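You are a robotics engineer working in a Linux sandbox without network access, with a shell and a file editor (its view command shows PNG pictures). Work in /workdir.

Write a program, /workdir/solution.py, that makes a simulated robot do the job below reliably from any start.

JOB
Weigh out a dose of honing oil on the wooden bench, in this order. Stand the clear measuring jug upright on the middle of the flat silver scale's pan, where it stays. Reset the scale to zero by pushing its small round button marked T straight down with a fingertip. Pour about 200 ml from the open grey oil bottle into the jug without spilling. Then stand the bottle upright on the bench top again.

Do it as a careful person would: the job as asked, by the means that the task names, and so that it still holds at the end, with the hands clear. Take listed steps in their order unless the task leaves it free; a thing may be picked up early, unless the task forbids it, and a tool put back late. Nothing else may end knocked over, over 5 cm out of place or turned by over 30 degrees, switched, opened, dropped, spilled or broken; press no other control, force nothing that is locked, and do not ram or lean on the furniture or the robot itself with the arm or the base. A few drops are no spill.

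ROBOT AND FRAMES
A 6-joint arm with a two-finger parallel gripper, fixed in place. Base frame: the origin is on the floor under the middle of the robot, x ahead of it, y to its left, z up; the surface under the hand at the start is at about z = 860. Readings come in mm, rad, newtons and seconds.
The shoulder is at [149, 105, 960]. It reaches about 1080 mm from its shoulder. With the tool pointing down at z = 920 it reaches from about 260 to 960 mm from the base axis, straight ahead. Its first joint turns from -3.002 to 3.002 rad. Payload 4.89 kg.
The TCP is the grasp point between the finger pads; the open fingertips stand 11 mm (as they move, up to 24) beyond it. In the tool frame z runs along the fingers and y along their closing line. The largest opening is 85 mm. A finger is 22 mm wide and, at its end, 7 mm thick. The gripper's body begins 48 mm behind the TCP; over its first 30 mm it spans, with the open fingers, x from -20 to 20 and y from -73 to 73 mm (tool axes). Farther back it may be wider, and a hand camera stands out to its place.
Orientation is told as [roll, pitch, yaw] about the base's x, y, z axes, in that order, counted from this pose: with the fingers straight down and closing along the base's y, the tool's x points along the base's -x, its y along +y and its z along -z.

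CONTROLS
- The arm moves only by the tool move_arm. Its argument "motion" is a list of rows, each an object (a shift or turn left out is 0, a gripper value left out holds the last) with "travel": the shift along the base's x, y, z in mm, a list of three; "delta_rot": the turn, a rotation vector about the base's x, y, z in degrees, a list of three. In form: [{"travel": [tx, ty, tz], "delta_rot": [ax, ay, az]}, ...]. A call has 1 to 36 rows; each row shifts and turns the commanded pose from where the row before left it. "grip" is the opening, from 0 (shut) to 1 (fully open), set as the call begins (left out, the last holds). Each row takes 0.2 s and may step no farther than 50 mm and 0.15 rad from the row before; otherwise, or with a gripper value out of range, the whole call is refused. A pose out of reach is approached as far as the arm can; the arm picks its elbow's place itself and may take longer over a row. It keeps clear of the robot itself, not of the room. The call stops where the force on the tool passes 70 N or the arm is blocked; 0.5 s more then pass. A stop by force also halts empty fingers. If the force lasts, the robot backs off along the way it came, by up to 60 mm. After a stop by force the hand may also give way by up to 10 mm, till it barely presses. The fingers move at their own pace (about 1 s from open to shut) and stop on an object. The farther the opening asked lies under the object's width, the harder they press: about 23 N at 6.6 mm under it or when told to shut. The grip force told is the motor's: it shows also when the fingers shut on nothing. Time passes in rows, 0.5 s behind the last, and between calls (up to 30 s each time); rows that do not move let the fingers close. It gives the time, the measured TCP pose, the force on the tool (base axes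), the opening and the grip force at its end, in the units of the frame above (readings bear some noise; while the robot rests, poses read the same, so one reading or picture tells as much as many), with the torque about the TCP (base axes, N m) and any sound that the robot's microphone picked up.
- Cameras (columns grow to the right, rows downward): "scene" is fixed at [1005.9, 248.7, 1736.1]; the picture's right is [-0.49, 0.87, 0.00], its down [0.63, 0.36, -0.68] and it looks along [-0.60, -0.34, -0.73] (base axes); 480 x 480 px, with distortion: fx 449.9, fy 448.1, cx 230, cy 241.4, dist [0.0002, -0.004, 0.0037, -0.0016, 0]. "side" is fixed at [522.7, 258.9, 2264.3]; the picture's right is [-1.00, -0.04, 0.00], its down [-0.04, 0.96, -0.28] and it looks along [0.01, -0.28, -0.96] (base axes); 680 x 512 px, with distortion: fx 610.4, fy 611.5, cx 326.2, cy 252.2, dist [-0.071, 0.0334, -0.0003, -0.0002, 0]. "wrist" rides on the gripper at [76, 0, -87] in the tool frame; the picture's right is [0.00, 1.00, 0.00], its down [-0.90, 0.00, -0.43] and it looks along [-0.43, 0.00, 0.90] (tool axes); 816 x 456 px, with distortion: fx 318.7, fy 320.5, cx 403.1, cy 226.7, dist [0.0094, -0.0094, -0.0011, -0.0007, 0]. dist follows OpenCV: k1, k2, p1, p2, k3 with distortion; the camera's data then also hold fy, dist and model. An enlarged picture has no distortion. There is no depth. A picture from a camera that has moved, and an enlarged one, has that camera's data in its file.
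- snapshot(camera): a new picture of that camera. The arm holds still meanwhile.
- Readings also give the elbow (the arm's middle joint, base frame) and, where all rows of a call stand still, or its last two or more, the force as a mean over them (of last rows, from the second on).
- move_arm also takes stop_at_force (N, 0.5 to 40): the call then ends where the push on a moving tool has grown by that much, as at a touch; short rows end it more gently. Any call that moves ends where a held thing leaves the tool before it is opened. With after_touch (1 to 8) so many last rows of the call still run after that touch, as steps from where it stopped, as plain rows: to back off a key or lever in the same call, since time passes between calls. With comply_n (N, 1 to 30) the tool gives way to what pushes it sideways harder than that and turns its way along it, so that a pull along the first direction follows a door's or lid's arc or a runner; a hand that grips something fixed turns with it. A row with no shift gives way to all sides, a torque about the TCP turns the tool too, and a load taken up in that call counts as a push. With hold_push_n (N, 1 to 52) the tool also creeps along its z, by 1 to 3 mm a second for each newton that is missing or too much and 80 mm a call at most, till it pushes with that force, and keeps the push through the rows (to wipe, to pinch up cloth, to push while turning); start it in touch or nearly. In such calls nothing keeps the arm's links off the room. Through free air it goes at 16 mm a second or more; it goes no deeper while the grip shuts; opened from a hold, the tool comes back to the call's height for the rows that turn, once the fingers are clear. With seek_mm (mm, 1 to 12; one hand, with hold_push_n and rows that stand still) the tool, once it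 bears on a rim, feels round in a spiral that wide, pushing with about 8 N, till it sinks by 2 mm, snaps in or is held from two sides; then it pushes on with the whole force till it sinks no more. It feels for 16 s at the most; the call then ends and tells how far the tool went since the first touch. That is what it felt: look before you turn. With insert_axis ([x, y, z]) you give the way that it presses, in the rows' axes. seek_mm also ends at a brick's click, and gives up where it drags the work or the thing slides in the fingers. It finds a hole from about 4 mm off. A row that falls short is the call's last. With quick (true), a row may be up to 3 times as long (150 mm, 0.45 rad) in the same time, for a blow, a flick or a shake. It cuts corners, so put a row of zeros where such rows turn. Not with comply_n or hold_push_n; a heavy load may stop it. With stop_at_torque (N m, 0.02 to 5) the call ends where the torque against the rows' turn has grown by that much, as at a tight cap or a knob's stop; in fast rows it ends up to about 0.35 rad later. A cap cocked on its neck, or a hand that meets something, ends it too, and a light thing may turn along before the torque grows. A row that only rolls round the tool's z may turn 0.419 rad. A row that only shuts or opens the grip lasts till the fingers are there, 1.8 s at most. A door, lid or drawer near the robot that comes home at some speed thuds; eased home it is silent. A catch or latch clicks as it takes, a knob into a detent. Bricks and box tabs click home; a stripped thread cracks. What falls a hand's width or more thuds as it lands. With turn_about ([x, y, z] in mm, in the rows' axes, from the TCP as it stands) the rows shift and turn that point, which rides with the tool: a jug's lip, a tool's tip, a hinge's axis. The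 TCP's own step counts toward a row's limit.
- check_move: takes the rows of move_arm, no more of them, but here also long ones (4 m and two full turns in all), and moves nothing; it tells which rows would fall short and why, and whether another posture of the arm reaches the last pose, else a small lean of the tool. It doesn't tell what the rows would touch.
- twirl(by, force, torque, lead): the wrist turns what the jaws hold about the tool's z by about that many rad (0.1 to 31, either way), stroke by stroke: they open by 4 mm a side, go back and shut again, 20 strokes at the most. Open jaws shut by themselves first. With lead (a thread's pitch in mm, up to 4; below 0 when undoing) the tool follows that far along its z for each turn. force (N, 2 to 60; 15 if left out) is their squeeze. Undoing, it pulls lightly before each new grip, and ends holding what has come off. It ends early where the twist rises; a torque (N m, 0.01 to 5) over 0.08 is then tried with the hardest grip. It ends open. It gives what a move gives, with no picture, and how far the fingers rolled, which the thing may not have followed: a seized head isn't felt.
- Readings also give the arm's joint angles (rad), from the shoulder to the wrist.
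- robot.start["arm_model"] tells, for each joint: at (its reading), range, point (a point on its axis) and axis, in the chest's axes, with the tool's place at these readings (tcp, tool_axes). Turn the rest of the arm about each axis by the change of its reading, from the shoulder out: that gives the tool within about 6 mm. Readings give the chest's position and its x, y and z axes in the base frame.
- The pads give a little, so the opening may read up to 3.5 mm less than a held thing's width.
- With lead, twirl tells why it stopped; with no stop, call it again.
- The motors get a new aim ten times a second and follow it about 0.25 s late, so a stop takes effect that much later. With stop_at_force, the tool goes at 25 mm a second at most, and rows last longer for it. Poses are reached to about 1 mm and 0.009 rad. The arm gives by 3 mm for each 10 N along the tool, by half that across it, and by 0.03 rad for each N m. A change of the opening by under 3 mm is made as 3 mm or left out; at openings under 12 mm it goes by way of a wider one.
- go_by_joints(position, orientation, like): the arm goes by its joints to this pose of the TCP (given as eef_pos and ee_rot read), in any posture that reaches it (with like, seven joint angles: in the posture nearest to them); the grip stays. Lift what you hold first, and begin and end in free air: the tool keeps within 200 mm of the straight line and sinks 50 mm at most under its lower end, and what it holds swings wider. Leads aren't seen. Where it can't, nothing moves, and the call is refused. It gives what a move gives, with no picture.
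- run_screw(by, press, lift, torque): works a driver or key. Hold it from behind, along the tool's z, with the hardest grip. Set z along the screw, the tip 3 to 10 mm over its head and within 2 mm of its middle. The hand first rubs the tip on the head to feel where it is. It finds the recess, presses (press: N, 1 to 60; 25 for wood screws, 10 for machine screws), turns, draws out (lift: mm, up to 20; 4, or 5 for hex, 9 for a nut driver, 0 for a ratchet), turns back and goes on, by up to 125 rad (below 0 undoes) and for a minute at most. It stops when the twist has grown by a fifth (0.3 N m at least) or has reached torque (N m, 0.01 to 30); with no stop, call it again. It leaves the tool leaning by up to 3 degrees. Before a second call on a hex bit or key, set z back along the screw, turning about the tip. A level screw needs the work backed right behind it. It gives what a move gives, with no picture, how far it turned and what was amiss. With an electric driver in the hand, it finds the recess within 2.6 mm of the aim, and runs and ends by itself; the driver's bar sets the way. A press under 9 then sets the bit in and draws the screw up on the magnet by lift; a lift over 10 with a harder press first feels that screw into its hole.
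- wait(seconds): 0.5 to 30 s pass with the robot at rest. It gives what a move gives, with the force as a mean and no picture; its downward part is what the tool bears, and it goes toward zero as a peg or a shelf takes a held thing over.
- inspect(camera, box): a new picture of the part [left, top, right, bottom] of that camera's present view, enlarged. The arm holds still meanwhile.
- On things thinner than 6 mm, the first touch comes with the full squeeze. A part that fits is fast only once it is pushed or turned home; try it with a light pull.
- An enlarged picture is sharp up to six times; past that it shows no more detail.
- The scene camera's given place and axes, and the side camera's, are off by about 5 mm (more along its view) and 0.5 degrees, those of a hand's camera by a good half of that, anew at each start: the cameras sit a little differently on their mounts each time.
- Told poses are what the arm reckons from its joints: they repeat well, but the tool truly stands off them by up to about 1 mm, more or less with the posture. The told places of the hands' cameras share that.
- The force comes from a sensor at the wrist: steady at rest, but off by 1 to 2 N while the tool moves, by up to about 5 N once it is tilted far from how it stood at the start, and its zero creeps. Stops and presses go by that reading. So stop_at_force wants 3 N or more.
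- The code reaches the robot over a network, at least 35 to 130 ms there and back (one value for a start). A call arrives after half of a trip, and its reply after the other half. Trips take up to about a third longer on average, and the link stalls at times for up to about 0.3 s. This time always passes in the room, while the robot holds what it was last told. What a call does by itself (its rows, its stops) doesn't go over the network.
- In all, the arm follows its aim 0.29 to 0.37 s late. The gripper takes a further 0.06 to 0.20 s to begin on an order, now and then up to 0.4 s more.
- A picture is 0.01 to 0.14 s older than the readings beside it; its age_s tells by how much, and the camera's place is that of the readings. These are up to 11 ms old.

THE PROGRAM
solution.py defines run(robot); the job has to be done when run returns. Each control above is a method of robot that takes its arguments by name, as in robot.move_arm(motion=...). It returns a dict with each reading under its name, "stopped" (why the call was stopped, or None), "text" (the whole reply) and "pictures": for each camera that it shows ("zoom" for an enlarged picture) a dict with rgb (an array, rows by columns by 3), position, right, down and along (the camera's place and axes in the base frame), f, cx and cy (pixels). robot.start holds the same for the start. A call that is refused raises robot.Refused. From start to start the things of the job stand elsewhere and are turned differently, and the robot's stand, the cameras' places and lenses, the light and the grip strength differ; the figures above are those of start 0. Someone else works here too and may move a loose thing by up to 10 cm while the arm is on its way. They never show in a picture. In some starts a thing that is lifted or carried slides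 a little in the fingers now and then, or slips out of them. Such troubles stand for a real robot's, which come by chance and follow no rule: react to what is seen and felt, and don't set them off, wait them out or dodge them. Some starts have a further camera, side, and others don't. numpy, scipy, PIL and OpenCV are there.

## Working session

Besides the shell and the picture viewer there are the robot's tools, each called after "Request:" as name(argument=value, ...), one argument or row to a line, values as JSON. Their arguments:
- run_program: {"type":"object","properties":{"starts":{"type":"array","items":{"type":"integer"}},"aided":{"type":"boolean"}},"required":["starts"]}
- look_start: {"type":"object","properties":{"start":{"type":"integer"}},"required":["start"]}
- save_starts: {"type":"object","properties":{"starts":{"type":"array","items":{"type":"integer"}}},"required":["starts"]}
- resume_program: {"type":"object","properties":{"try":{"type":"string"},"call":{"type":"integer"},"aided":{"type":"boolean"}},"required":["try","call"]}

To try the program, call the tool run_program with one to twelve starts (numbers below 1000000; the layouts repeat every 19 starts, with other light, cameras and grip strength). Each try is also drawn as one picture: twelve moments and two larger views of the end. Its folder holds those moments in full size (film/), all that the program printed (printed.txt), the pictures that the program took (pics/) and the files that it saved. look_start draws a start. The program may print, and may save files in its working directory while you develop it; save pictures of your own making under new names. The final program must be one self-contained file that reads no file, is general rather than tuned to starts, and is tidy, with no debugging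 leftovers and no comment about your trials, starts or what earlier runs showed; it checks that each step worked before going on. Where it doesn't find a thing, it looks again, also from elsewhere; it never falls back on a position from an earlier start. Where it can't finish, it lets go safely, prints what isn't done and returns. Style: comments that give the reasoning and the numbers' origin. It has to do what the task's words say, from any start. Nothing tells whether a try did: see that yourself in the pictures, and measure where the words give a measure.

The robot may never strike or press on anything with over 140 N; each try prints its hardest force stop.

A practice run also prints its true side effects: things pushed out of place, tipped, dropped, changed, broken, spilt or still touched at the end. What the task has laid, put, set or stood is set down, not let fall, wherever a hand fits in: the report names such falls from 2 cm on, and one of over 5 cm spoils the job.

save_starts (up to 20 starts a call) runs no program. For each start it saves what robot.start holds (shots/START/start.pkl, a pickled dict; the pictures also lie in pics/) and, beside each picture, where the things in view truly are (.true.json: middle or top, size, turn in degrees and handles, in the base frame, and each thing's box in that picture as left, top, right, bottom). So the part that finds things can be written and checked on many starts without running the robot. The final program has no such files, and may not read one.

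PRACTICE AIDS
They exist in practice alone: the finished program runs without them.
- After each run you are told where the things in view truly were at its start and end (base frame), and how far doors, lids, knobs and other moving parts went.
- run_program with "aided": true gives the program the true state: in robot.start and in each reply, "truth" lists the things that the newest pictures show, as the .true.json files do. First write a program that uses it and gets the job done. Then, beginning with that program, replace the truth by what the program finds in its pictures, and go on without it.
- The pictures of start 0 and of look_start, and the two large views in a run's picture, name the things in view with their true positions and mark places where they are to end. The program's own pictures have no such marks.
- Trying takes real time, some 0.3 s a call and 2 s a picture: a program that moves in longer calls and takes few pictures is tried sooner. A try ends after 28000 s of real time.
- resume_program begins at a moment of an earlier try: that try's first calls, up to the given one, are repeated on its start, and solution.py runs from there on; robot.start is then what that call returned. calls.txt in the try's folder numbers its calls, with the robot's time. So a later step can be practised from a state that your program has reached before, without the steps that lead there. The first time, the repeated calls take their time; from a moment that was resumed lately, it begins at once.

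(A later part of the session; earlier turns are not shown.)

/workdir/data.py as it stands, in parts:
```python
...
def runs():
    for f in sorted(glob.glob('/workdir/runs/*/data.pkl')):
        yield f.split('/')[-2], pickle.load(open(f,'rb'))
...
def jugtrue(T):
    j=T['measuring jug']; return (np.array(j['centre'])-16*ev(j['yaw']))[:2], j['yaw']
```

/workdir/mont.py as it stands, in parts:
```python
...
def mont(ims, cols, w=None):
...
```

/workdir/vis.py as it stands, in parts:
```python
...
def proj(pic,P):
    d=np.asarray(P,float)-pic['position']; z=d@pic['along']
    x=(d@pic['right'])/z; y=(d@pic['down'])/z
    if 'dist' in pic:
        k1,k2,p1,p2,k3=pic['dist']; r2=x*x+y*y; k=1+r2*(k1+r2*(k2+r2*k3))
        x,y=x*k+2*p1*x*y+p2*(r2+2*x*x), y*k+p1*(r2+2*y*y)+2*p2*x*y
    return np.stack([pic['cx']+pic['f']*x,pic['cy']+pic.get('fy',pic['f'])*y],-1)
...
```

View /workdir/v/a.png

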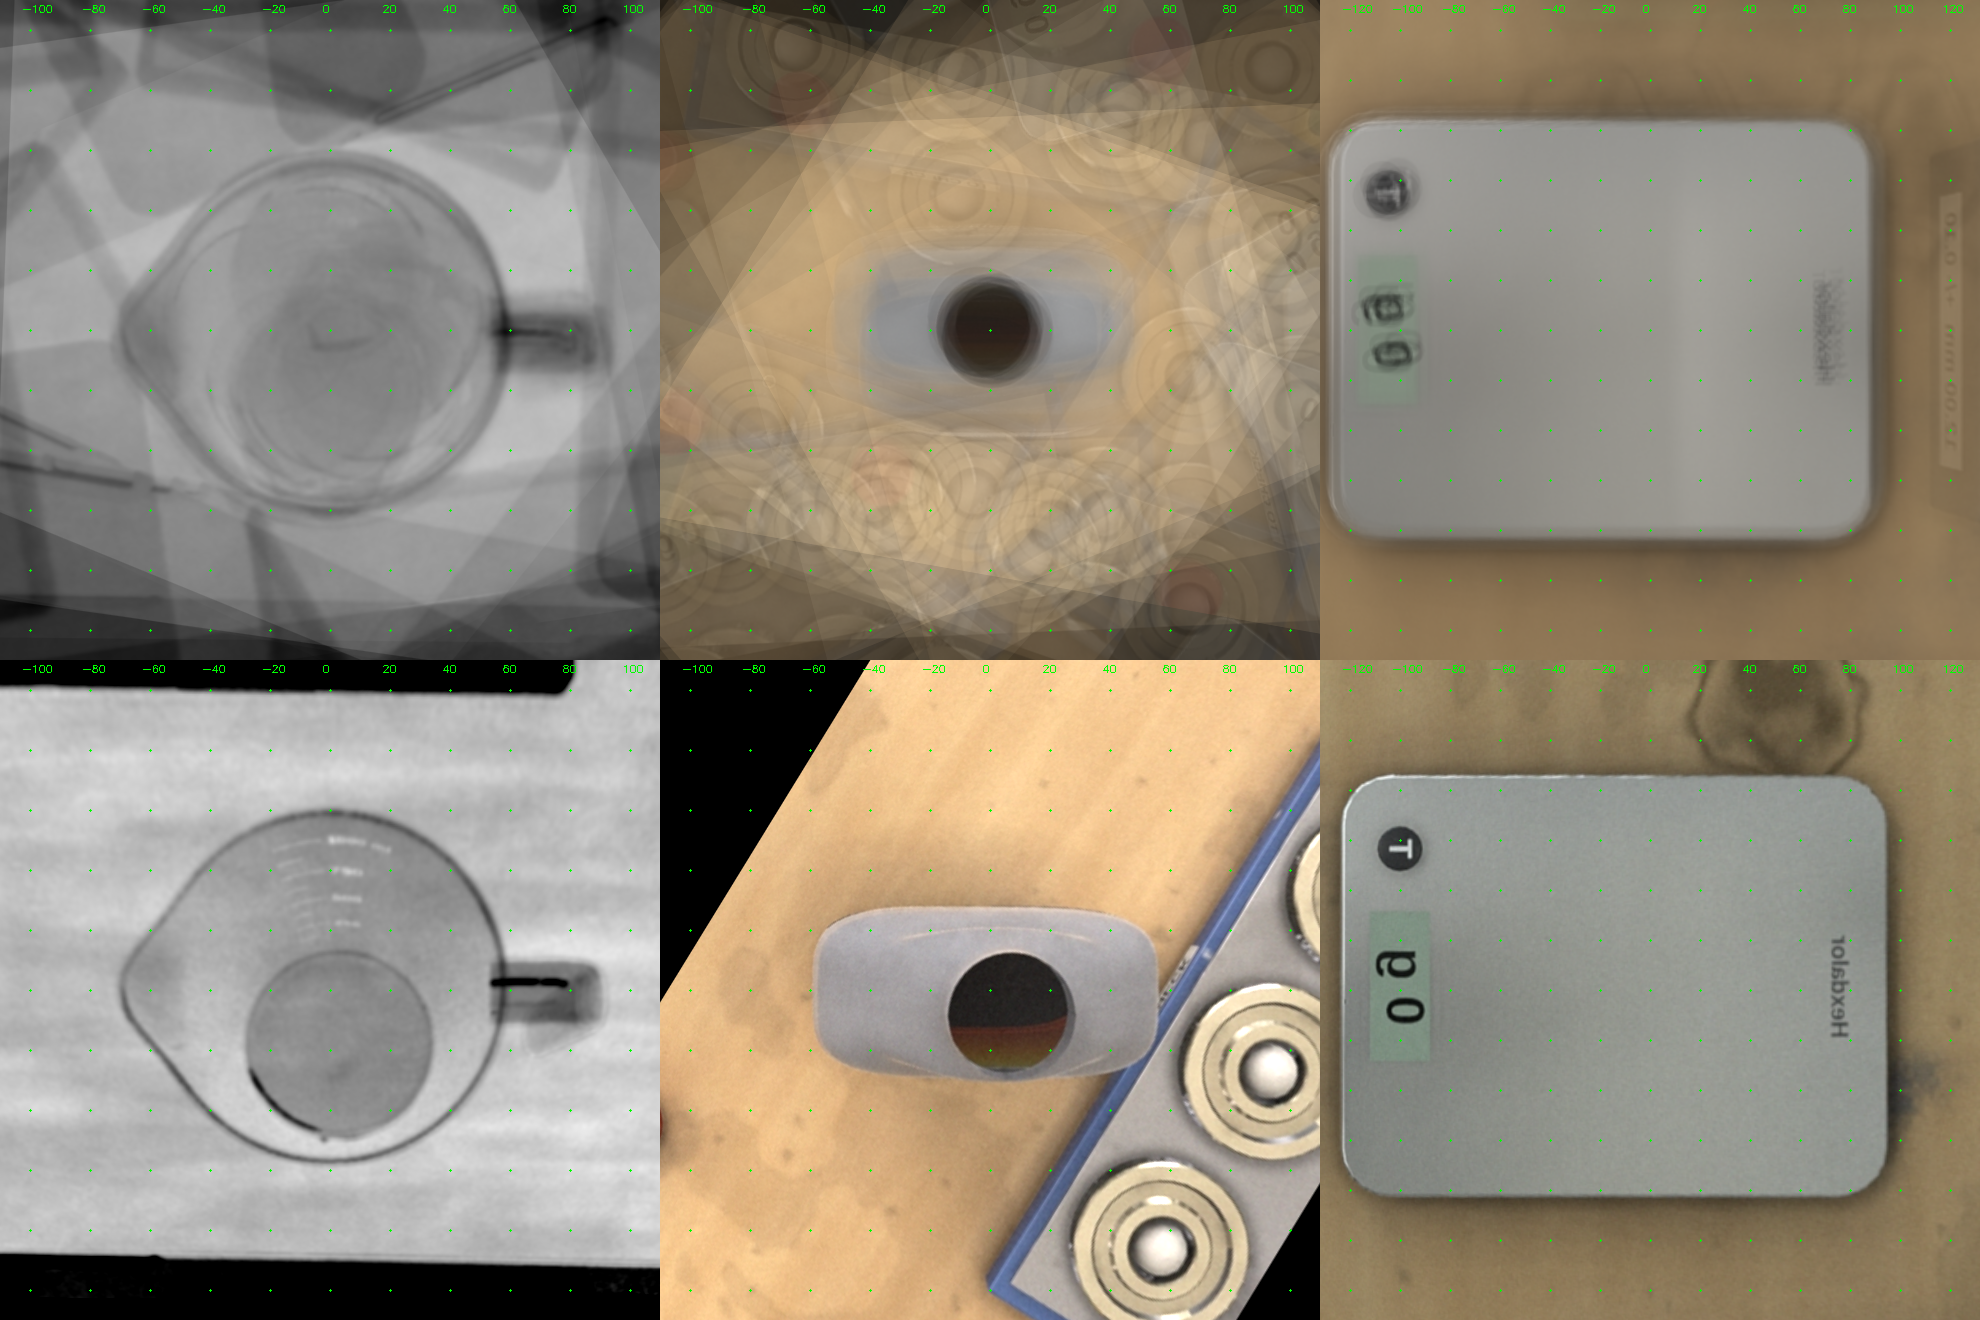

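View /workdir/v/b.png

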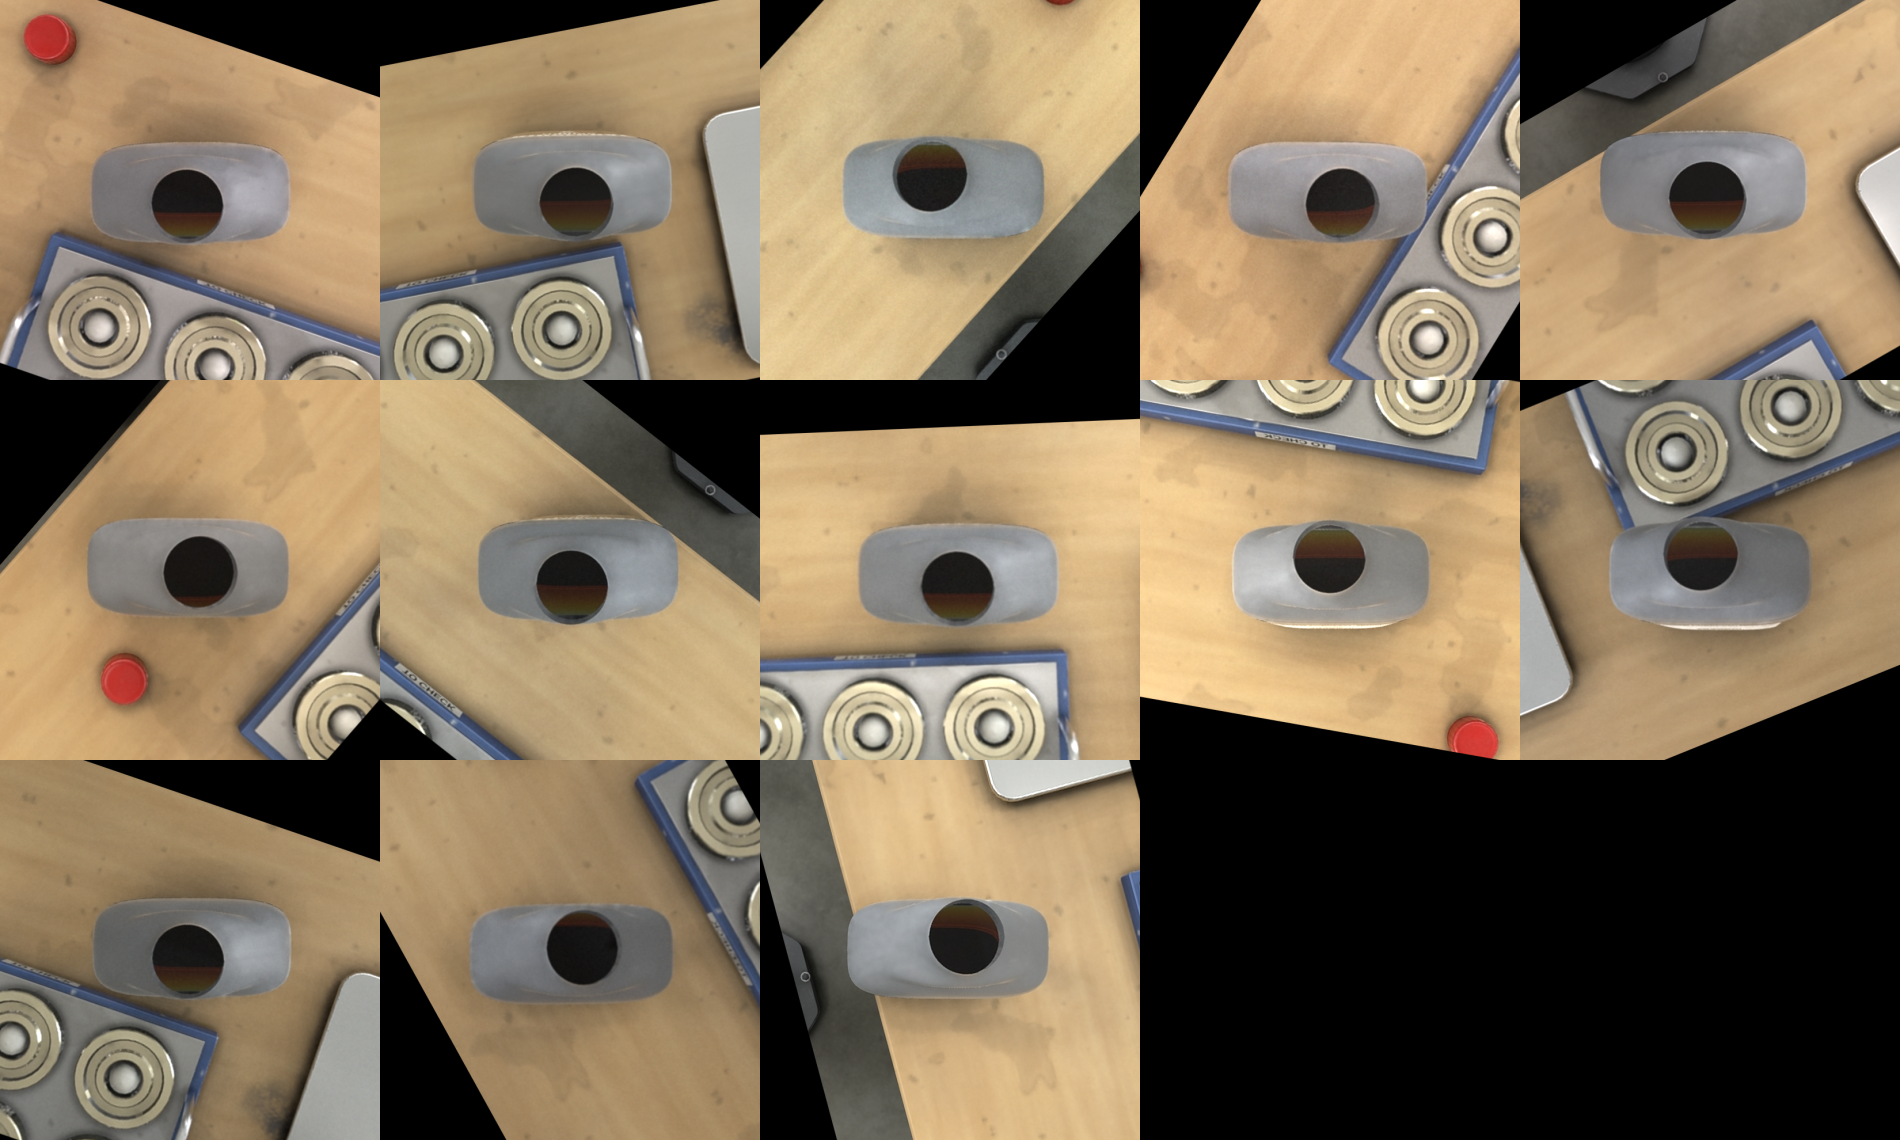

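```bash
mkdir -p /workdir/src && cd /workdir
cat > src/a_head.py <<'E'
"""Weigh out 200 ml of honing oil: jug onto the scale, tare, pour, bottle back on the bench.

Lengths are in mm and angles in degrees, in the robot's base frame, unless a name says otherwise.
The pose of a thing that stands upright is (x, y, heading).
"""
import itertools

import cv2
import numpy as np
from scipy.spatial.transform import Rotation

# ------------------------------------------------------------------------------------------------
# The things. Their sizes are measured from pictures; their places are found anew in every run.
# ------------------------------------------------------------------------------------------------
BENCH = 860.0                  # height of the bench top

# Jug: origin on its axis, heading along the handle, the spout opposite.
JUG_HEIGHT, JUG_RIM, JUG_FOOT, JUG_SPOUT, JUG_HANDLE = 145.0, 58.3, 50.0, 70.0, 102.0

# Scale: origin in the middle of the pan, heading away from the reader of the display.
PAN = BENCH + 18.0
PLATE_BACK, PLATE_FRONT, PLATE_SIDE, PLATE_CORNER = 91.0, -125.0, 84.0, 20.0
BUTTON, BUTTON_RADIUS = np.array([-104.0, -55.0, 3.0]), 9.0
DISPLAY, DISPLAY_HALF = np.array([-103.5, 0.0, 0.0]), (12.0, 30.0)

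# Bottle: origin in the middle of its foot, heading along the wide side. Each line of the profile
# is a height, the half width, the half thickness and the exponent of that superellipse.
BOTTLE_PROFILE = np.array([[0, 56, 27, 4], [5, 58, 29, 4], [145, 58, 29, 4], [152, 56, 28, 4],
                           [160, 50, 26, 3.7], [170, 40, 23.5, 3.3], [180, 29, 21, 2.8],
                           [190, 19.5, 18, 2.3], [197, 17, 17, 2], [223, 17, 17, 2]])
MOUTH_RADIUS = 17.0
MOUTH_SEEN = 210.0             # height of the dark opening as the camera sees it
LIP = 223.0                    # height of the edge that the oil runs over

UP = np.array([0.0, 0.0, 1.0])


class Failed(Exception):
    """The job can't be carried on."""


# ------------------------------------------------------------------------------------------------
# Geometry
# ------------------------------------------------------------------------------------------------
def turn(axis, degrees):
    return Rotation.from_rotvec(np.radians(degrees) * np.asarray(axis, float)).as_matrix()


def turn_y(degrees):
    return turn([0, 1, 0], degrees)


def turn_z(degrees):
    return turn(UP, degrees)


def toward(degrees):
    """The level unit vector(s) of that heading."""
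    a = np.radians(degrees)
    return np.stack([np.cos(a), np.sin(a), np.zeros_like(a)], -1)


def bearing(vector):
    return np.degrees(np.arctan2(vector[1], vector[0]))


def wrap(degrees, period=360.0):
    return (degrees + period / 2) % period - period / 2


def at(pose, z):
    return np.array([pose[0], pose[1], z])


def apart(a, b):
    """Level distance of two poses or points."""
    return float(np.hypot(a[0] - b[0], a[1] - b[1]))


def placed(points, poses, z):
    """Points of a thing's own frame in the base frame, for one pose or an array of poses."""
    points, poses = np.asarray(points, float), np.asarray(poses, float)
    poses = poses.reshape(poses.shape[:-1] + (1,) * (points.ndim - 1) + (3,))
    origin = poses * [1, 1, 0] + z * UP
    return (origin + points[..., :1] * toward(poses[..., 2])
            + points[..., 1:2] * toward(poses[..., 2] + 90) + points[..., 2:] * UP)


def circle(radius, z=0.0, count=36):
    return radius * toward(np.arange(count) * 360.0 / count) + z * UP


def superellipse(a, b, power, z, count=48):
    ray = circle(1.0, 0.0, count)
    reach = (abs(ray[:, 0] / a) ** power + abs(ray[:, 1] / b) ** power) ** (-1 / power)
    return ray * reach[:, None] + z * UP


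def bottle_ring(z, count=48):
    a, b, power = (np.interp(z, BOTTLE_PROFILE[:, 0], BOTTLE_PROFILE[:, k]) for k in (1, 2, 3))
    return superellipse(a, b, power, z, count)


def rounded_box(x0, x1, y0, y1, corner, count=80):
    """Evenly spaced points, counterclockwise, on a level rectangle with rounded corners."""
    hubs = [(x1 - corner, y1 - corner, 0), (x0 + corner, y1 - corner, 0),
            (x0 + corner, y0 + corner, 0), (x1 - corner, y0 + corner, 0)]
    line = np.vstack([hub + corner * toward(90 * k + np.linspace(0, 90, 8))
                      for k, hub in enumerate(np.array(hubs))])
    line = np.vstack([line, line[:1]])
    run = np.r_[0, np.cumsum(np.linalg.norm(np.diff(line, axis=0), axis=1))]
    even = np.linspace(0, run[-1], count, endpoint=False)
    return np.stack([np.interp(even, run, line[:, k]) for k in range(3)], -1)


def outward(loop):
    """Unit normals of a level, counterclockwise loop of points."""
    normal = np.cross(np.roll(loop, -1, 0) - np.roll(loop, 1, 0), UP)
    return normal / np.linalg.norm(normal, axis=1, keepdims=True)


# The spout is a bulge of the rim, about 19 degrees wide to either side.
RIM_LINE = np.array([(JUG_RIM + (JUG_SPOUT - JUG_RIM) * np.exp(-((a - 180) / 19) ** 2)) * toward(a)
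                     for a in np.arange(0.0, 360.0, 4.0)]) + JUG_HEIGHT * UP
PLATE_LINE = rounded_box(PLATE_FRONT, PLATE_BACK, -PLATE_SIDE, PLATE_SIDE, PLATE_CORNER)
DISPLAY_LINE = DISPLAY + rounded_box(-DISPLAY_HALF[0], DISPLAY_HALF[0],
                                     -DISPLAY_HALF[1], DISPLAY_HALF[1], 1.0, 32)
BOTTLE_SKIN = np.vstack([bottle_ring(z) for z in np.linspace(0, LIP, 45)])


E
cat > src/b_see.py <<'E'
# ------------------------------------------------------------------------------------------------
# Seeing
# ------------------------------------------------------------------------------------------------
LIGHT, WARM, GREEN = range(3)
# Colours are taken as logarithms, so that a difference is a ratio, whatever the brightness.
# WARM (red against blue) sets wood apart from all grey things, and stains don't change it.
CHANNELS = np.array([[1 / 3, 1 / 3, 1 / 3], [1, 0, -1], [-0.5, 1, -0.5]], np.float32)


class View:
    """A picture with its camera."""

    def __init__(self, picture, blur=0.8):
        self.picture = picture
        self.eye = np.array(picture['position'], float)
        self.axes = np.array([picture['right'], picture['down'], picture['along']], float)
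        rgb = cv2.GaussianBlur(np.float32(picture['rgb']), (0, 0), blur)
        self.colours = np.log(rgb + 4) @ CHANNELS.T      # the 4 keeps the grain of black small

    def pixel(self, points):
        local = (np.asarray(points, float) - self.eye) @ self.axes.T
        depth = np.maximum(local[..., 2], 1e-3)
        x, y = np.clip(local[..., 0] / depth, -2, 2), np.clip(local[..., 1] / depth, -2, 2)
        k1, k2, p1, p2, k3 = self.picture.get('dist', np.zeros(5))
        r2 = x * x + y * y
        k = 1 + r2 * (k1 + r2 * (k2 + r2 * k3))
        x, y = (x * k + 2 * p1 * x * y + p2 * (r2 + 2 * x * x),
                y * k + 2 * p2 * x * y + p1 * (r2 + 2 * y * y))
        f = self.picture['f']
        return np.stack([self.picture['cx'] + f * x,
                         self.picture['cy'] + self.picture.get('fy', f) * y], -1)

    def sample(self, points):
        """The colours that show at these points of the room; NaN outside the picture."""
        pixels = np.float32(self.pixel(points))
        table = pixels.reshape(-1, pixels.shape[-2], 2)
        seen = cv2.remap(self.colours, table, None, cv2.INTER_LINEAR, borderValue=(np.nan,) * 3)
        return seen.reshape(pixels.shape[:-1] + (3,))


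class Chart:
    """A level grid over the bench, onto which pictures are flattened."""
    STEP = 2.0

    def __init__(self, x0, x1, y0, y1):
        self.corner = np.array([x0, y0])
        x, y = np.meshgrid(np.arange(x0, x1, self.STEP), np.arange(y0, y1, self.STEP))
        self.points = np.stack([x, y, np.zeros_like(x)], -1)

    @classmethod
    def around(cls, pose, reach):
        return cls(pose[0] - reach, pose[0] + reach, pose[1] - reach, pose[1] + reach)

    def flatten(self, view, z):
        return view.sample(self.points + z * UP)

    def mean_at(self, image, offsets):
        """For every cell, the mean of the image at these offsets from it."""
        cells = np.rint(np.reshape(offsets, (-1, 3))[:, :2] / self.STEP).astype(int)
        half = abs(cells).max()
        kernel = np.zeros((2 * half + 1,) * 2, np.float32)
        np.add.at(kernel, (half + cells[:, 1], half + cells[:, 0]), 1 / len(cells))
        return cv2.filter2D(np.float32(image), -1, kernel, borderType=cv2.BORDER_CONSTANT)

    def read(self, image, points):
        cells = np.rint((np.asarray(points)[..., :2] - self.corner) / self.STEP).astype(int)
        return image[np.clip(cells[..., 1], 0, image.shape[0] - 1),
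                     np.clip(cells[..., 0], 0, image.shape[1] - 1)]

    def peaks(self, votes, count, spacing=40.0):
        """The places of the highest votes, best first."""
        votes, found = votes.copy(), []
        for _ in range(count):
            spot = self.points[np.unravel_index(votes.argmax(), votes.shape)]
            found.append(spot)
            votes[np.linalg.norm(self.points - spot, axis=-1) < spacing] = -np.inf
        return found


def wood_colour(views):
    """The bench fills most of a survey picture, so it is the median of all brownish pixels."""
    colours = np.vstack([view.colours[::4, ::4].reshape(-1, 3) for view in views])
    brown = (colours[:, WARM] > 0.22) & (colours[:, WARM] < 0.9) & (abs(colours[:, GREEN]) < 0.25)
    if brown.mean() < 0.05:
        raise Failed('the wooden bench is not in view')
    return np.median(colours[brown], axis=0)


def warmth(colours, wood):
    """1 on bare wood, 0.6 to 0.9 on wood behind the clear jug, under 0.5 on grey things."""
    return np.nan_to_num(colours[..., WARM] / wood[WARM])


def is_wood(colours, wood):
    """Wood, bare or behind the jug. Red things are too warm, the bottle's brown label too dark."""
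    warm = warmth(colours, wood)
    return ((warm > 0.58) & (warm < 1.5) & (abs(colours[..., GREEN] - wood[GREEN]) < 0.1)
            & (colours[..., LIGHT] > wood[LIGHT] - 0.9))


def saturate(size, typical):
    """Evidence from 0 to 1, so that no single glint can outvote a whole outline."""
    size = np.nan_to_num(size)
    return size / (size + typical)


def edge_evidence(view, line, normals, poses, z, gap):
    """How well steps in colour follow a line of a thing, for each of its poses."""
    step = (view.sample(placed(line + gap * normals, poses, z))
            - view.sample(placed(line - gap * normals, poses, z)))
    return saturate(np.linalg.norm(step * [1, 2, 4], axis=-1), 0.3).mean(-1)


def refine(evidence, pose, stages):
    """Grid search round a pose. A stage is (shift, turn, gap); the evidence takes the gap, which
    is the width over which it feels for an edge. Gives the pose and its last evidence."""
    for shift, swing, gap in stages:
        ticks = np.linspace(-1, 1, 7)
        poses = pose + np.array(list(itertools.product(ticks, ticks, ticks))) * [shift, shift, swing]
        values = evidence(poses, gap)
        pose = poses[values.argmax()]
    return pose, float(values.max())


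def best_heading(evidence, spot, headings, gap):
    poses = np.array([[spot[0], spot[1], heading] for heading in headings])
    return poses[evidence(poses, gap).argmax()]


FINE = ((6.0, 9.0, 3.0), (2.4, 3.0, 2.0), (0.9, 1.2, 1.5))


def scale_candidates(views, chart, wood):
    """The scale is the grey patch of its size that has wood all round it."""
    bare = np.any([is_wood(chart.flatten(view, PAN), wood) for view in views], axis=0)
    inside = np.vstack([PLATE_LINE - d * outward(PLATE_LINE) for d in (6, 12, 18)])
    outside = np.vstack([PLATE_LINE + d * outward(PLATE_LINE) for d in (8, 12, 16)])
    middle = np.array([(PLATE_BACK + PLATE_FRONT) / 2, 0, 0])
    headings = np.arange(-90.0, 90.0, 5.0)
    votes = np.array([chart.mean_at(bare, (outside - middle) @ turn_z(h).T)
                      - chart.mean_at(bare, (inside - middle) @ turn_z(h).T) for h in headings])
    found = []
    for spot in chart.peaks(votes.max(0), 2, spacing=100.0):
        heading = chart.read(headings[votes.argmax(0)], spot)
        found += [spot - middle[0] * toward(h) + h * UP for h in (heading, heading + 180)]
    return found


def panel_evidence(view, poses, gap):
    """The dark button and the greenish display, each against the silver right round it."""
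    button = BUTTON + circle(BUTTON_RADIUS, count=16)
    dark = (view.sample(placed(button + gap * outward(button), poses, PAN))
            - view.sample(placed(button - gap * outward(button), poses, PAN)))[..., LIGHT]
    green = (view.sample(placed(DISPLAY_LINE - gap * outward(DISPLAY_LINE), poses, PAN))
             - view.sample(placed(DISPLAY_LINE + gap * outward(DISPLAY_LINE), poses, PAN)))[..., GREEN]
    return (saturate(np.maximum(dark, 0), 0.3).mean(-1)
            + saturate(np.maximum(green, 0), 0.03).mean(-1)) / 2


def fit_scale(view, pose):
    def evidence(poses, gap):
        plate = edge_evidence(view, PLATE_LINE, outward(PLATE_LINE), poses, PAN, gap)
        return (plate + panel_evidence(view, poses, gap)) / 2
    return refine(evidence, pose, ((12.0, 6.0, 5.0), (6.0, 3.0, 3.0), (2.4, 1.2, 2.0), (0.9, 0.6, 1.5)))


def jug_candidates(views, chart, wood):
    """Over wood the jug's rim is a thin greyish ring, and its floor a greyish disc."""
    votes = 0
    for view in views:
        warm = np.clip(warmth(chart.flatten(view, BENCH + JUG_HEIGHT), wood), 0.45, 1.1)
        thin = cv2.morphologyEx(np.float32(warm), cv2.MORPH_BLACKHAT, np.ones((5, 5), np.uint8))
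        rim = chart.mean_at(np.minimum(thin / 0.15, 1), circle(JUG_RIM, count=180))
        warm = warmth(chart.flatten(view, BENCH), wood)
        floor = chart.mean_at((warm > 0.45) & (warm < 0.9), [circle(r) for r in (15, 25, 35, 42)])
        votes = votes + rim * (0.3 + floor)
    return chart.peaks(votes, 3)


def fit_jug(view, spot, z):
    """Fits the rim, a thin line, and the two sides of the handle's top; z is the jug's foot."""
    normals = outward(RIM_LINE)
    sides = np.array([[x, y, JUG_HEIGHT - 7] for y in (-10, 10) for x in range(63, 88, 4)], float)

    def evidence(poses, gap):
        inner, line, outer = (view.sample(placed(RIM_LINE + d * normals, poses, z))
                              for d in (-1.5 * gap, 0, 1.5 * gap))
        # A line differs from both of its sides in the same sense; a mere edge does not.
        a, b = line - inner, line - outer
        ridge = np.where(a * b > 0, np.minimum(abs(a), abs(b)), 0)
        rim = saturate(np.linalg.norm(ridge * [1, 2, 0], axis=-1), 0.08).mean(-1)
        return 0.8 * rim + 0.2 * edge_evidence(view, sides, np.sign(sides) * [0, 1, 0], poses, z, gap)

    pose = best_heading(evidence, spot, np.arange(0.0, 360.0, 5.0), 3.0)
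    pose, _ = refine(evidence, pose, FINE[:2])
    return refine(evidence, best_heading(evidence, pose, np.arange(0.0, 360.0, 4.0), 2.0), FINE[1:])


def bottle_candidates(views, chart, wood):
    """The open mouth is a dark disc with lighter things on nearly all sides."""
    votes = 0
    for view in views:
        light = np.nan_to_num(chart.flatten(view, BENCH + MOUTH_SEEN)[..., LIGHT] - wood[LIGHT], nan=-1)
        light = np.clip(light, -1.3, -0.5)
        core = chart.mean_at(light, [circle(r) for r in (3, 7, 10, 13)])
        sides = [chart.mean_at(light, [r * toward(a + np.arange(0, 45, 9)) for r in (20, 23)])
                 for a in range(0, 360, 45)]
        votes = votes + np.maximum(np.sort(sides, axis=0)[1:5].mean(0) - core, 0) ** 2
    return chart.peaks(votes, 3)


def fit_bottle(view, spot):
    """From above: the mouth, and the outline of the shoulders, where the straight body ends."""
    mouth, shoulders = circle(MOUTH_RADIUS, MOUTH_SEEN), bottle_ring(148.0)

    def evidence(poses, gap):
        return (edge_evidence(view, mouth, outward(mouth), poses, BENCH, gap)
                + edge_evidence(view, shoulders, outward(shoulders), poses, BENCH, gap)) / 2

    return refine(evidence, best_heading(evidence, spot, np.arange(0.0, 180.0, 5.0), 4.0), FINE)


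E
cat > build.py <<'E'
import glob,sys
s=''.join(open(f).read() for f in sorted(glob.glob('/workdir/src/*.py'))).rstrip()+'\n'
open('/workdir/sol.py','w').write(s)
if 'final' in sys.argv: open('/workdir/solution.py','w').write(s)
E
cat > t4.py <<'E'
from sol import *; from data import runs,jugtrue; import time
for n,d in runs():
    t=time.time(); V=[View(p) for tag,p,T in d if tag=='survey']; T=d[2][2]; w=wood_colour(V); ch=Chart(280,1000,-800,560)
    by={tag:(View(p),T) for tag,p,T in d}
    S=np.array(T['parts scale pan']['top']); c=scale_candidates(V,ch,w)
    o=n+' S %.0f '%apart(c[0],S); f=[fit_scale(by['scale'][0],k) for k in c]
    o+='%s %.1f %s'%((f[0][0][:2]-S[:2]).round(1),f[0][0][2],[round(k[1],2) for k in f])
    if 'onscale' in by: k=fit_scale(by['onscale'][0],c[0]); o+=' on %.1f %.2f'%(apart(k[0],f[0][0]),k[1])
    J,y=jugtrue(T); c=jug_candidates(V,ch,w); o+=' | J %.0f'%apart(c[0],J)
    v,T2=by['jug']; J,y=jugtrue(T2); c=jug_candidates([v],Chart.around(J,220),w); f=[fit_jug(v,k,BENCH) for k in c]
    o+=' %s %.0f %s'%((f[0][0][:2]-J).round(1),wrap(f[0][0][2]-y),[round(k[1],2) for k in f])
    if 'onscale' in by:
        v,T2=by['onscale']; J,y=jugtrue(T2); k=fit_jug(v,S,PAN); o+=' on %s %.0f %.2f'%((k[0][:2]-J).round(1),wrap(k[0][2]-y),k[1])
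    b=T['honing oil bottle']; c=bottle_candidates(V,ch,w); o+=' | B %s'%[round(apart(k,b['centre'])) for k in c]
    v,T2=by['bottle']; b=T2['honing oil bottle']; c=bottle_candidates([v],Chart.around(b['centre'],170),w); f=[fit_bottle(v,k) for k in c]
    o+=' %s %.0f %s'%((f[0][0][:2]-b['centre'][:2]).round(1),wrap(f[0][0][2]-b['yaw'],180),[round(k[1],2) for k in f])
    print(o,'%.1fs'%(time.time()-t))
E
python build.py && python t4.py
```

```text
008_start0 S 5 [ 1.7 -0.6] 0.2 [0.64, 0.35, 0.33, 0.3] | J 2 [ 0.3 -0.8] 4 [0.43, 0.22, 0.16] | B [1056, 3, 821] [ 0.8 -1.3] -1 [0.7, 0.4, 0.34] 1.5s
008_start1 S 10 [-3.6 -1.4] -0.0 [0.64, 0.35, 0.3, 0.29] | J 3 [-2.9 -1.7] 4 [0.42, 0.16, 0.17] | B [7, 337, 993] [-2.3 -1.7] -1 [0.67, 0.29, 0.33] 1.4s
008_start2 S 7 [ 2.4 -1.8] 0.2 [0.62, 0.33, 0.31, 0.29] | J 2 [ 1.2 -2.9] -1 [0.44, 0.18, 0.16] | B [6, 1114, 627] [ 3.4 -2. ] 1 [0.7, 0.31, 0.37] 1.4s
008_start3 S 10 [-1.8  2. ] -0.0 [0.63, 0.36, 0.32, 0.3] | J 6 [-4.9  3.3] -0 [0.3, 0.15, 0.13] | B [1075, 188, 1100] [-0.9  1.2] 0 [0.69, 0.38, 0.4] 1.4s
008_start4 S 9 [-6.4  1.8] 0.2 [0.56, 0.24, 0.36, 0.29] | J 7 [-4.1  2.3] 2 [0.37, 0.18, 0.1] | B [802, 802, 547] [-6.3  1.1] -0 [0.69, 0.33, 0.47] 1.4s
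008_start5 S 8 [-2.3  0.3] 0.4 [0.62, 0.32, 0.31, 0.38] | J 2 [-1.5  0.3] 1 [0.53, 0.16, 0.18] | B [1191, 6, 540] [-2.5 -0.6] 1 [0.73, 0.36, 0.4] 1.4s
011_start10 S 14 [-4.3 -4.3] 0.0 [0.65, 0.35, 0.33, 0.35] on 0.5 0.60 | J 4 [-3.2 -2.3] 1 [0.45, 0.17, 0.11] on [-4.5 -4.4] -1 0.25 | B [6, 1102, 334] [-3.4 -3.5] -1 [0.71, 0.43, 0.39] 1.5s
011_start11 S 12 [ 1.7 -5.5] 0.2 [0.6, 0.32, 0.32, 0.36] on 0.2 0.60 | J 6 [ 0.  -4.8] -0 [0.49, 0.11, 0.11] on [ 44.5 390.5] 88 0.15 | B [5, 981, 899] [ 2.3 -4.5] -1 [0.7, 0.33, 0.37] 1.4s
011_start13 S 9 [-2.1  0.8] 0.0 [0.65, 0.36, 0.31, 0.29] on 0.6 0.61 | J 1 [-4.  -2.1] 1 [0.35, 0.13, 0.11] on [-5.3  0.9] 0 0.30 | B [1059, 8, 390] [-2.4  0.5] 0 [0.67, 0.38, 0.37] 1.4s
011_start14 S 12 [-2.7 -0.8] 0.4 [0.62, 0.33, 0.3, 0.3] on 0.6 0.57 | J 4 [-2.8  0.5] 1 [0.48, 0.16, 0.16] on [ 2.5 -4.7] 20 0.24 | B [923, 335, 982] [-1.4 -0.8] -1 [0.63, 0.31, 0.33] 1.4s
011_start7 S 12 [-3.8  0. ] 0.2 [0.64, 0.37, 0.31, 0.29] on 1.0 0.60 | J 2 [-2.3 -0.3] 8 [0.32, 0.13, 0.12] on [-8.   1.1] 2 0.26 | B [8, 928, 315] [-2.  -1.2] 0 [0.7, 0.32, 0.4] 1.4s
011_start8 S 6 [-0.9  2. ] -0.2 [0.59, 0.29, 0.34, 0.28] on 0.4 0.54 | J 2 [0.  0.3] -1 [0.42, 0.18, 0.15] on [-3.8 -1. ] -14 0.16 | B [1, 987, 355] [-1.2  1.7] -1 [0.71, 0.34, 0.42] 1.4s
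011_start9 S 6 [-2.  -0.3] 0.2 [0.67, 0.35, 0.32, 0.37] on 0.5 0.63 | J 1 [-0.7 -2.5] -0 [0.49, 0.12, 0.13] on [-0.8  0.3] -2 0.25 | B [2, 1016, 814] [-1.7 -1.5] 0 [0.72, 0.3, 0.36] 1.4s
```

```bash
cd /workdir && cat > t5.py <<'E'
from sol import *; from data import runs,jugtrue; from mont import mont
ims=[]
for n,d in runs():
    for tag,p,T in d:
        if tag in('onscale','onscalez') and n!='011_start11' or tag=='jug' and n in('011_start7','008_start3','011_start13'):
            v=View(p,.6); J,y=jugtrue(T); a=np.arange(-110,110,.6); X,Y=np.meshgrid(a,a); z=PAN if tag!='jug' else BENCH
            c=v.sample(placed(np.stack([X,Y,0*X+145],-1),[*J,y],z)); l=np.nan_to_num(c[...,0],nan=4.8)
            ims.append(np.uint8(np.clip((l-cv2.GaussianBlur(l,(0,0),12))*500+128,0,255)))
cv2.imwrite('v/a.png',mont(ims,5))
E
python t5.py
```

```text
(no output)
```

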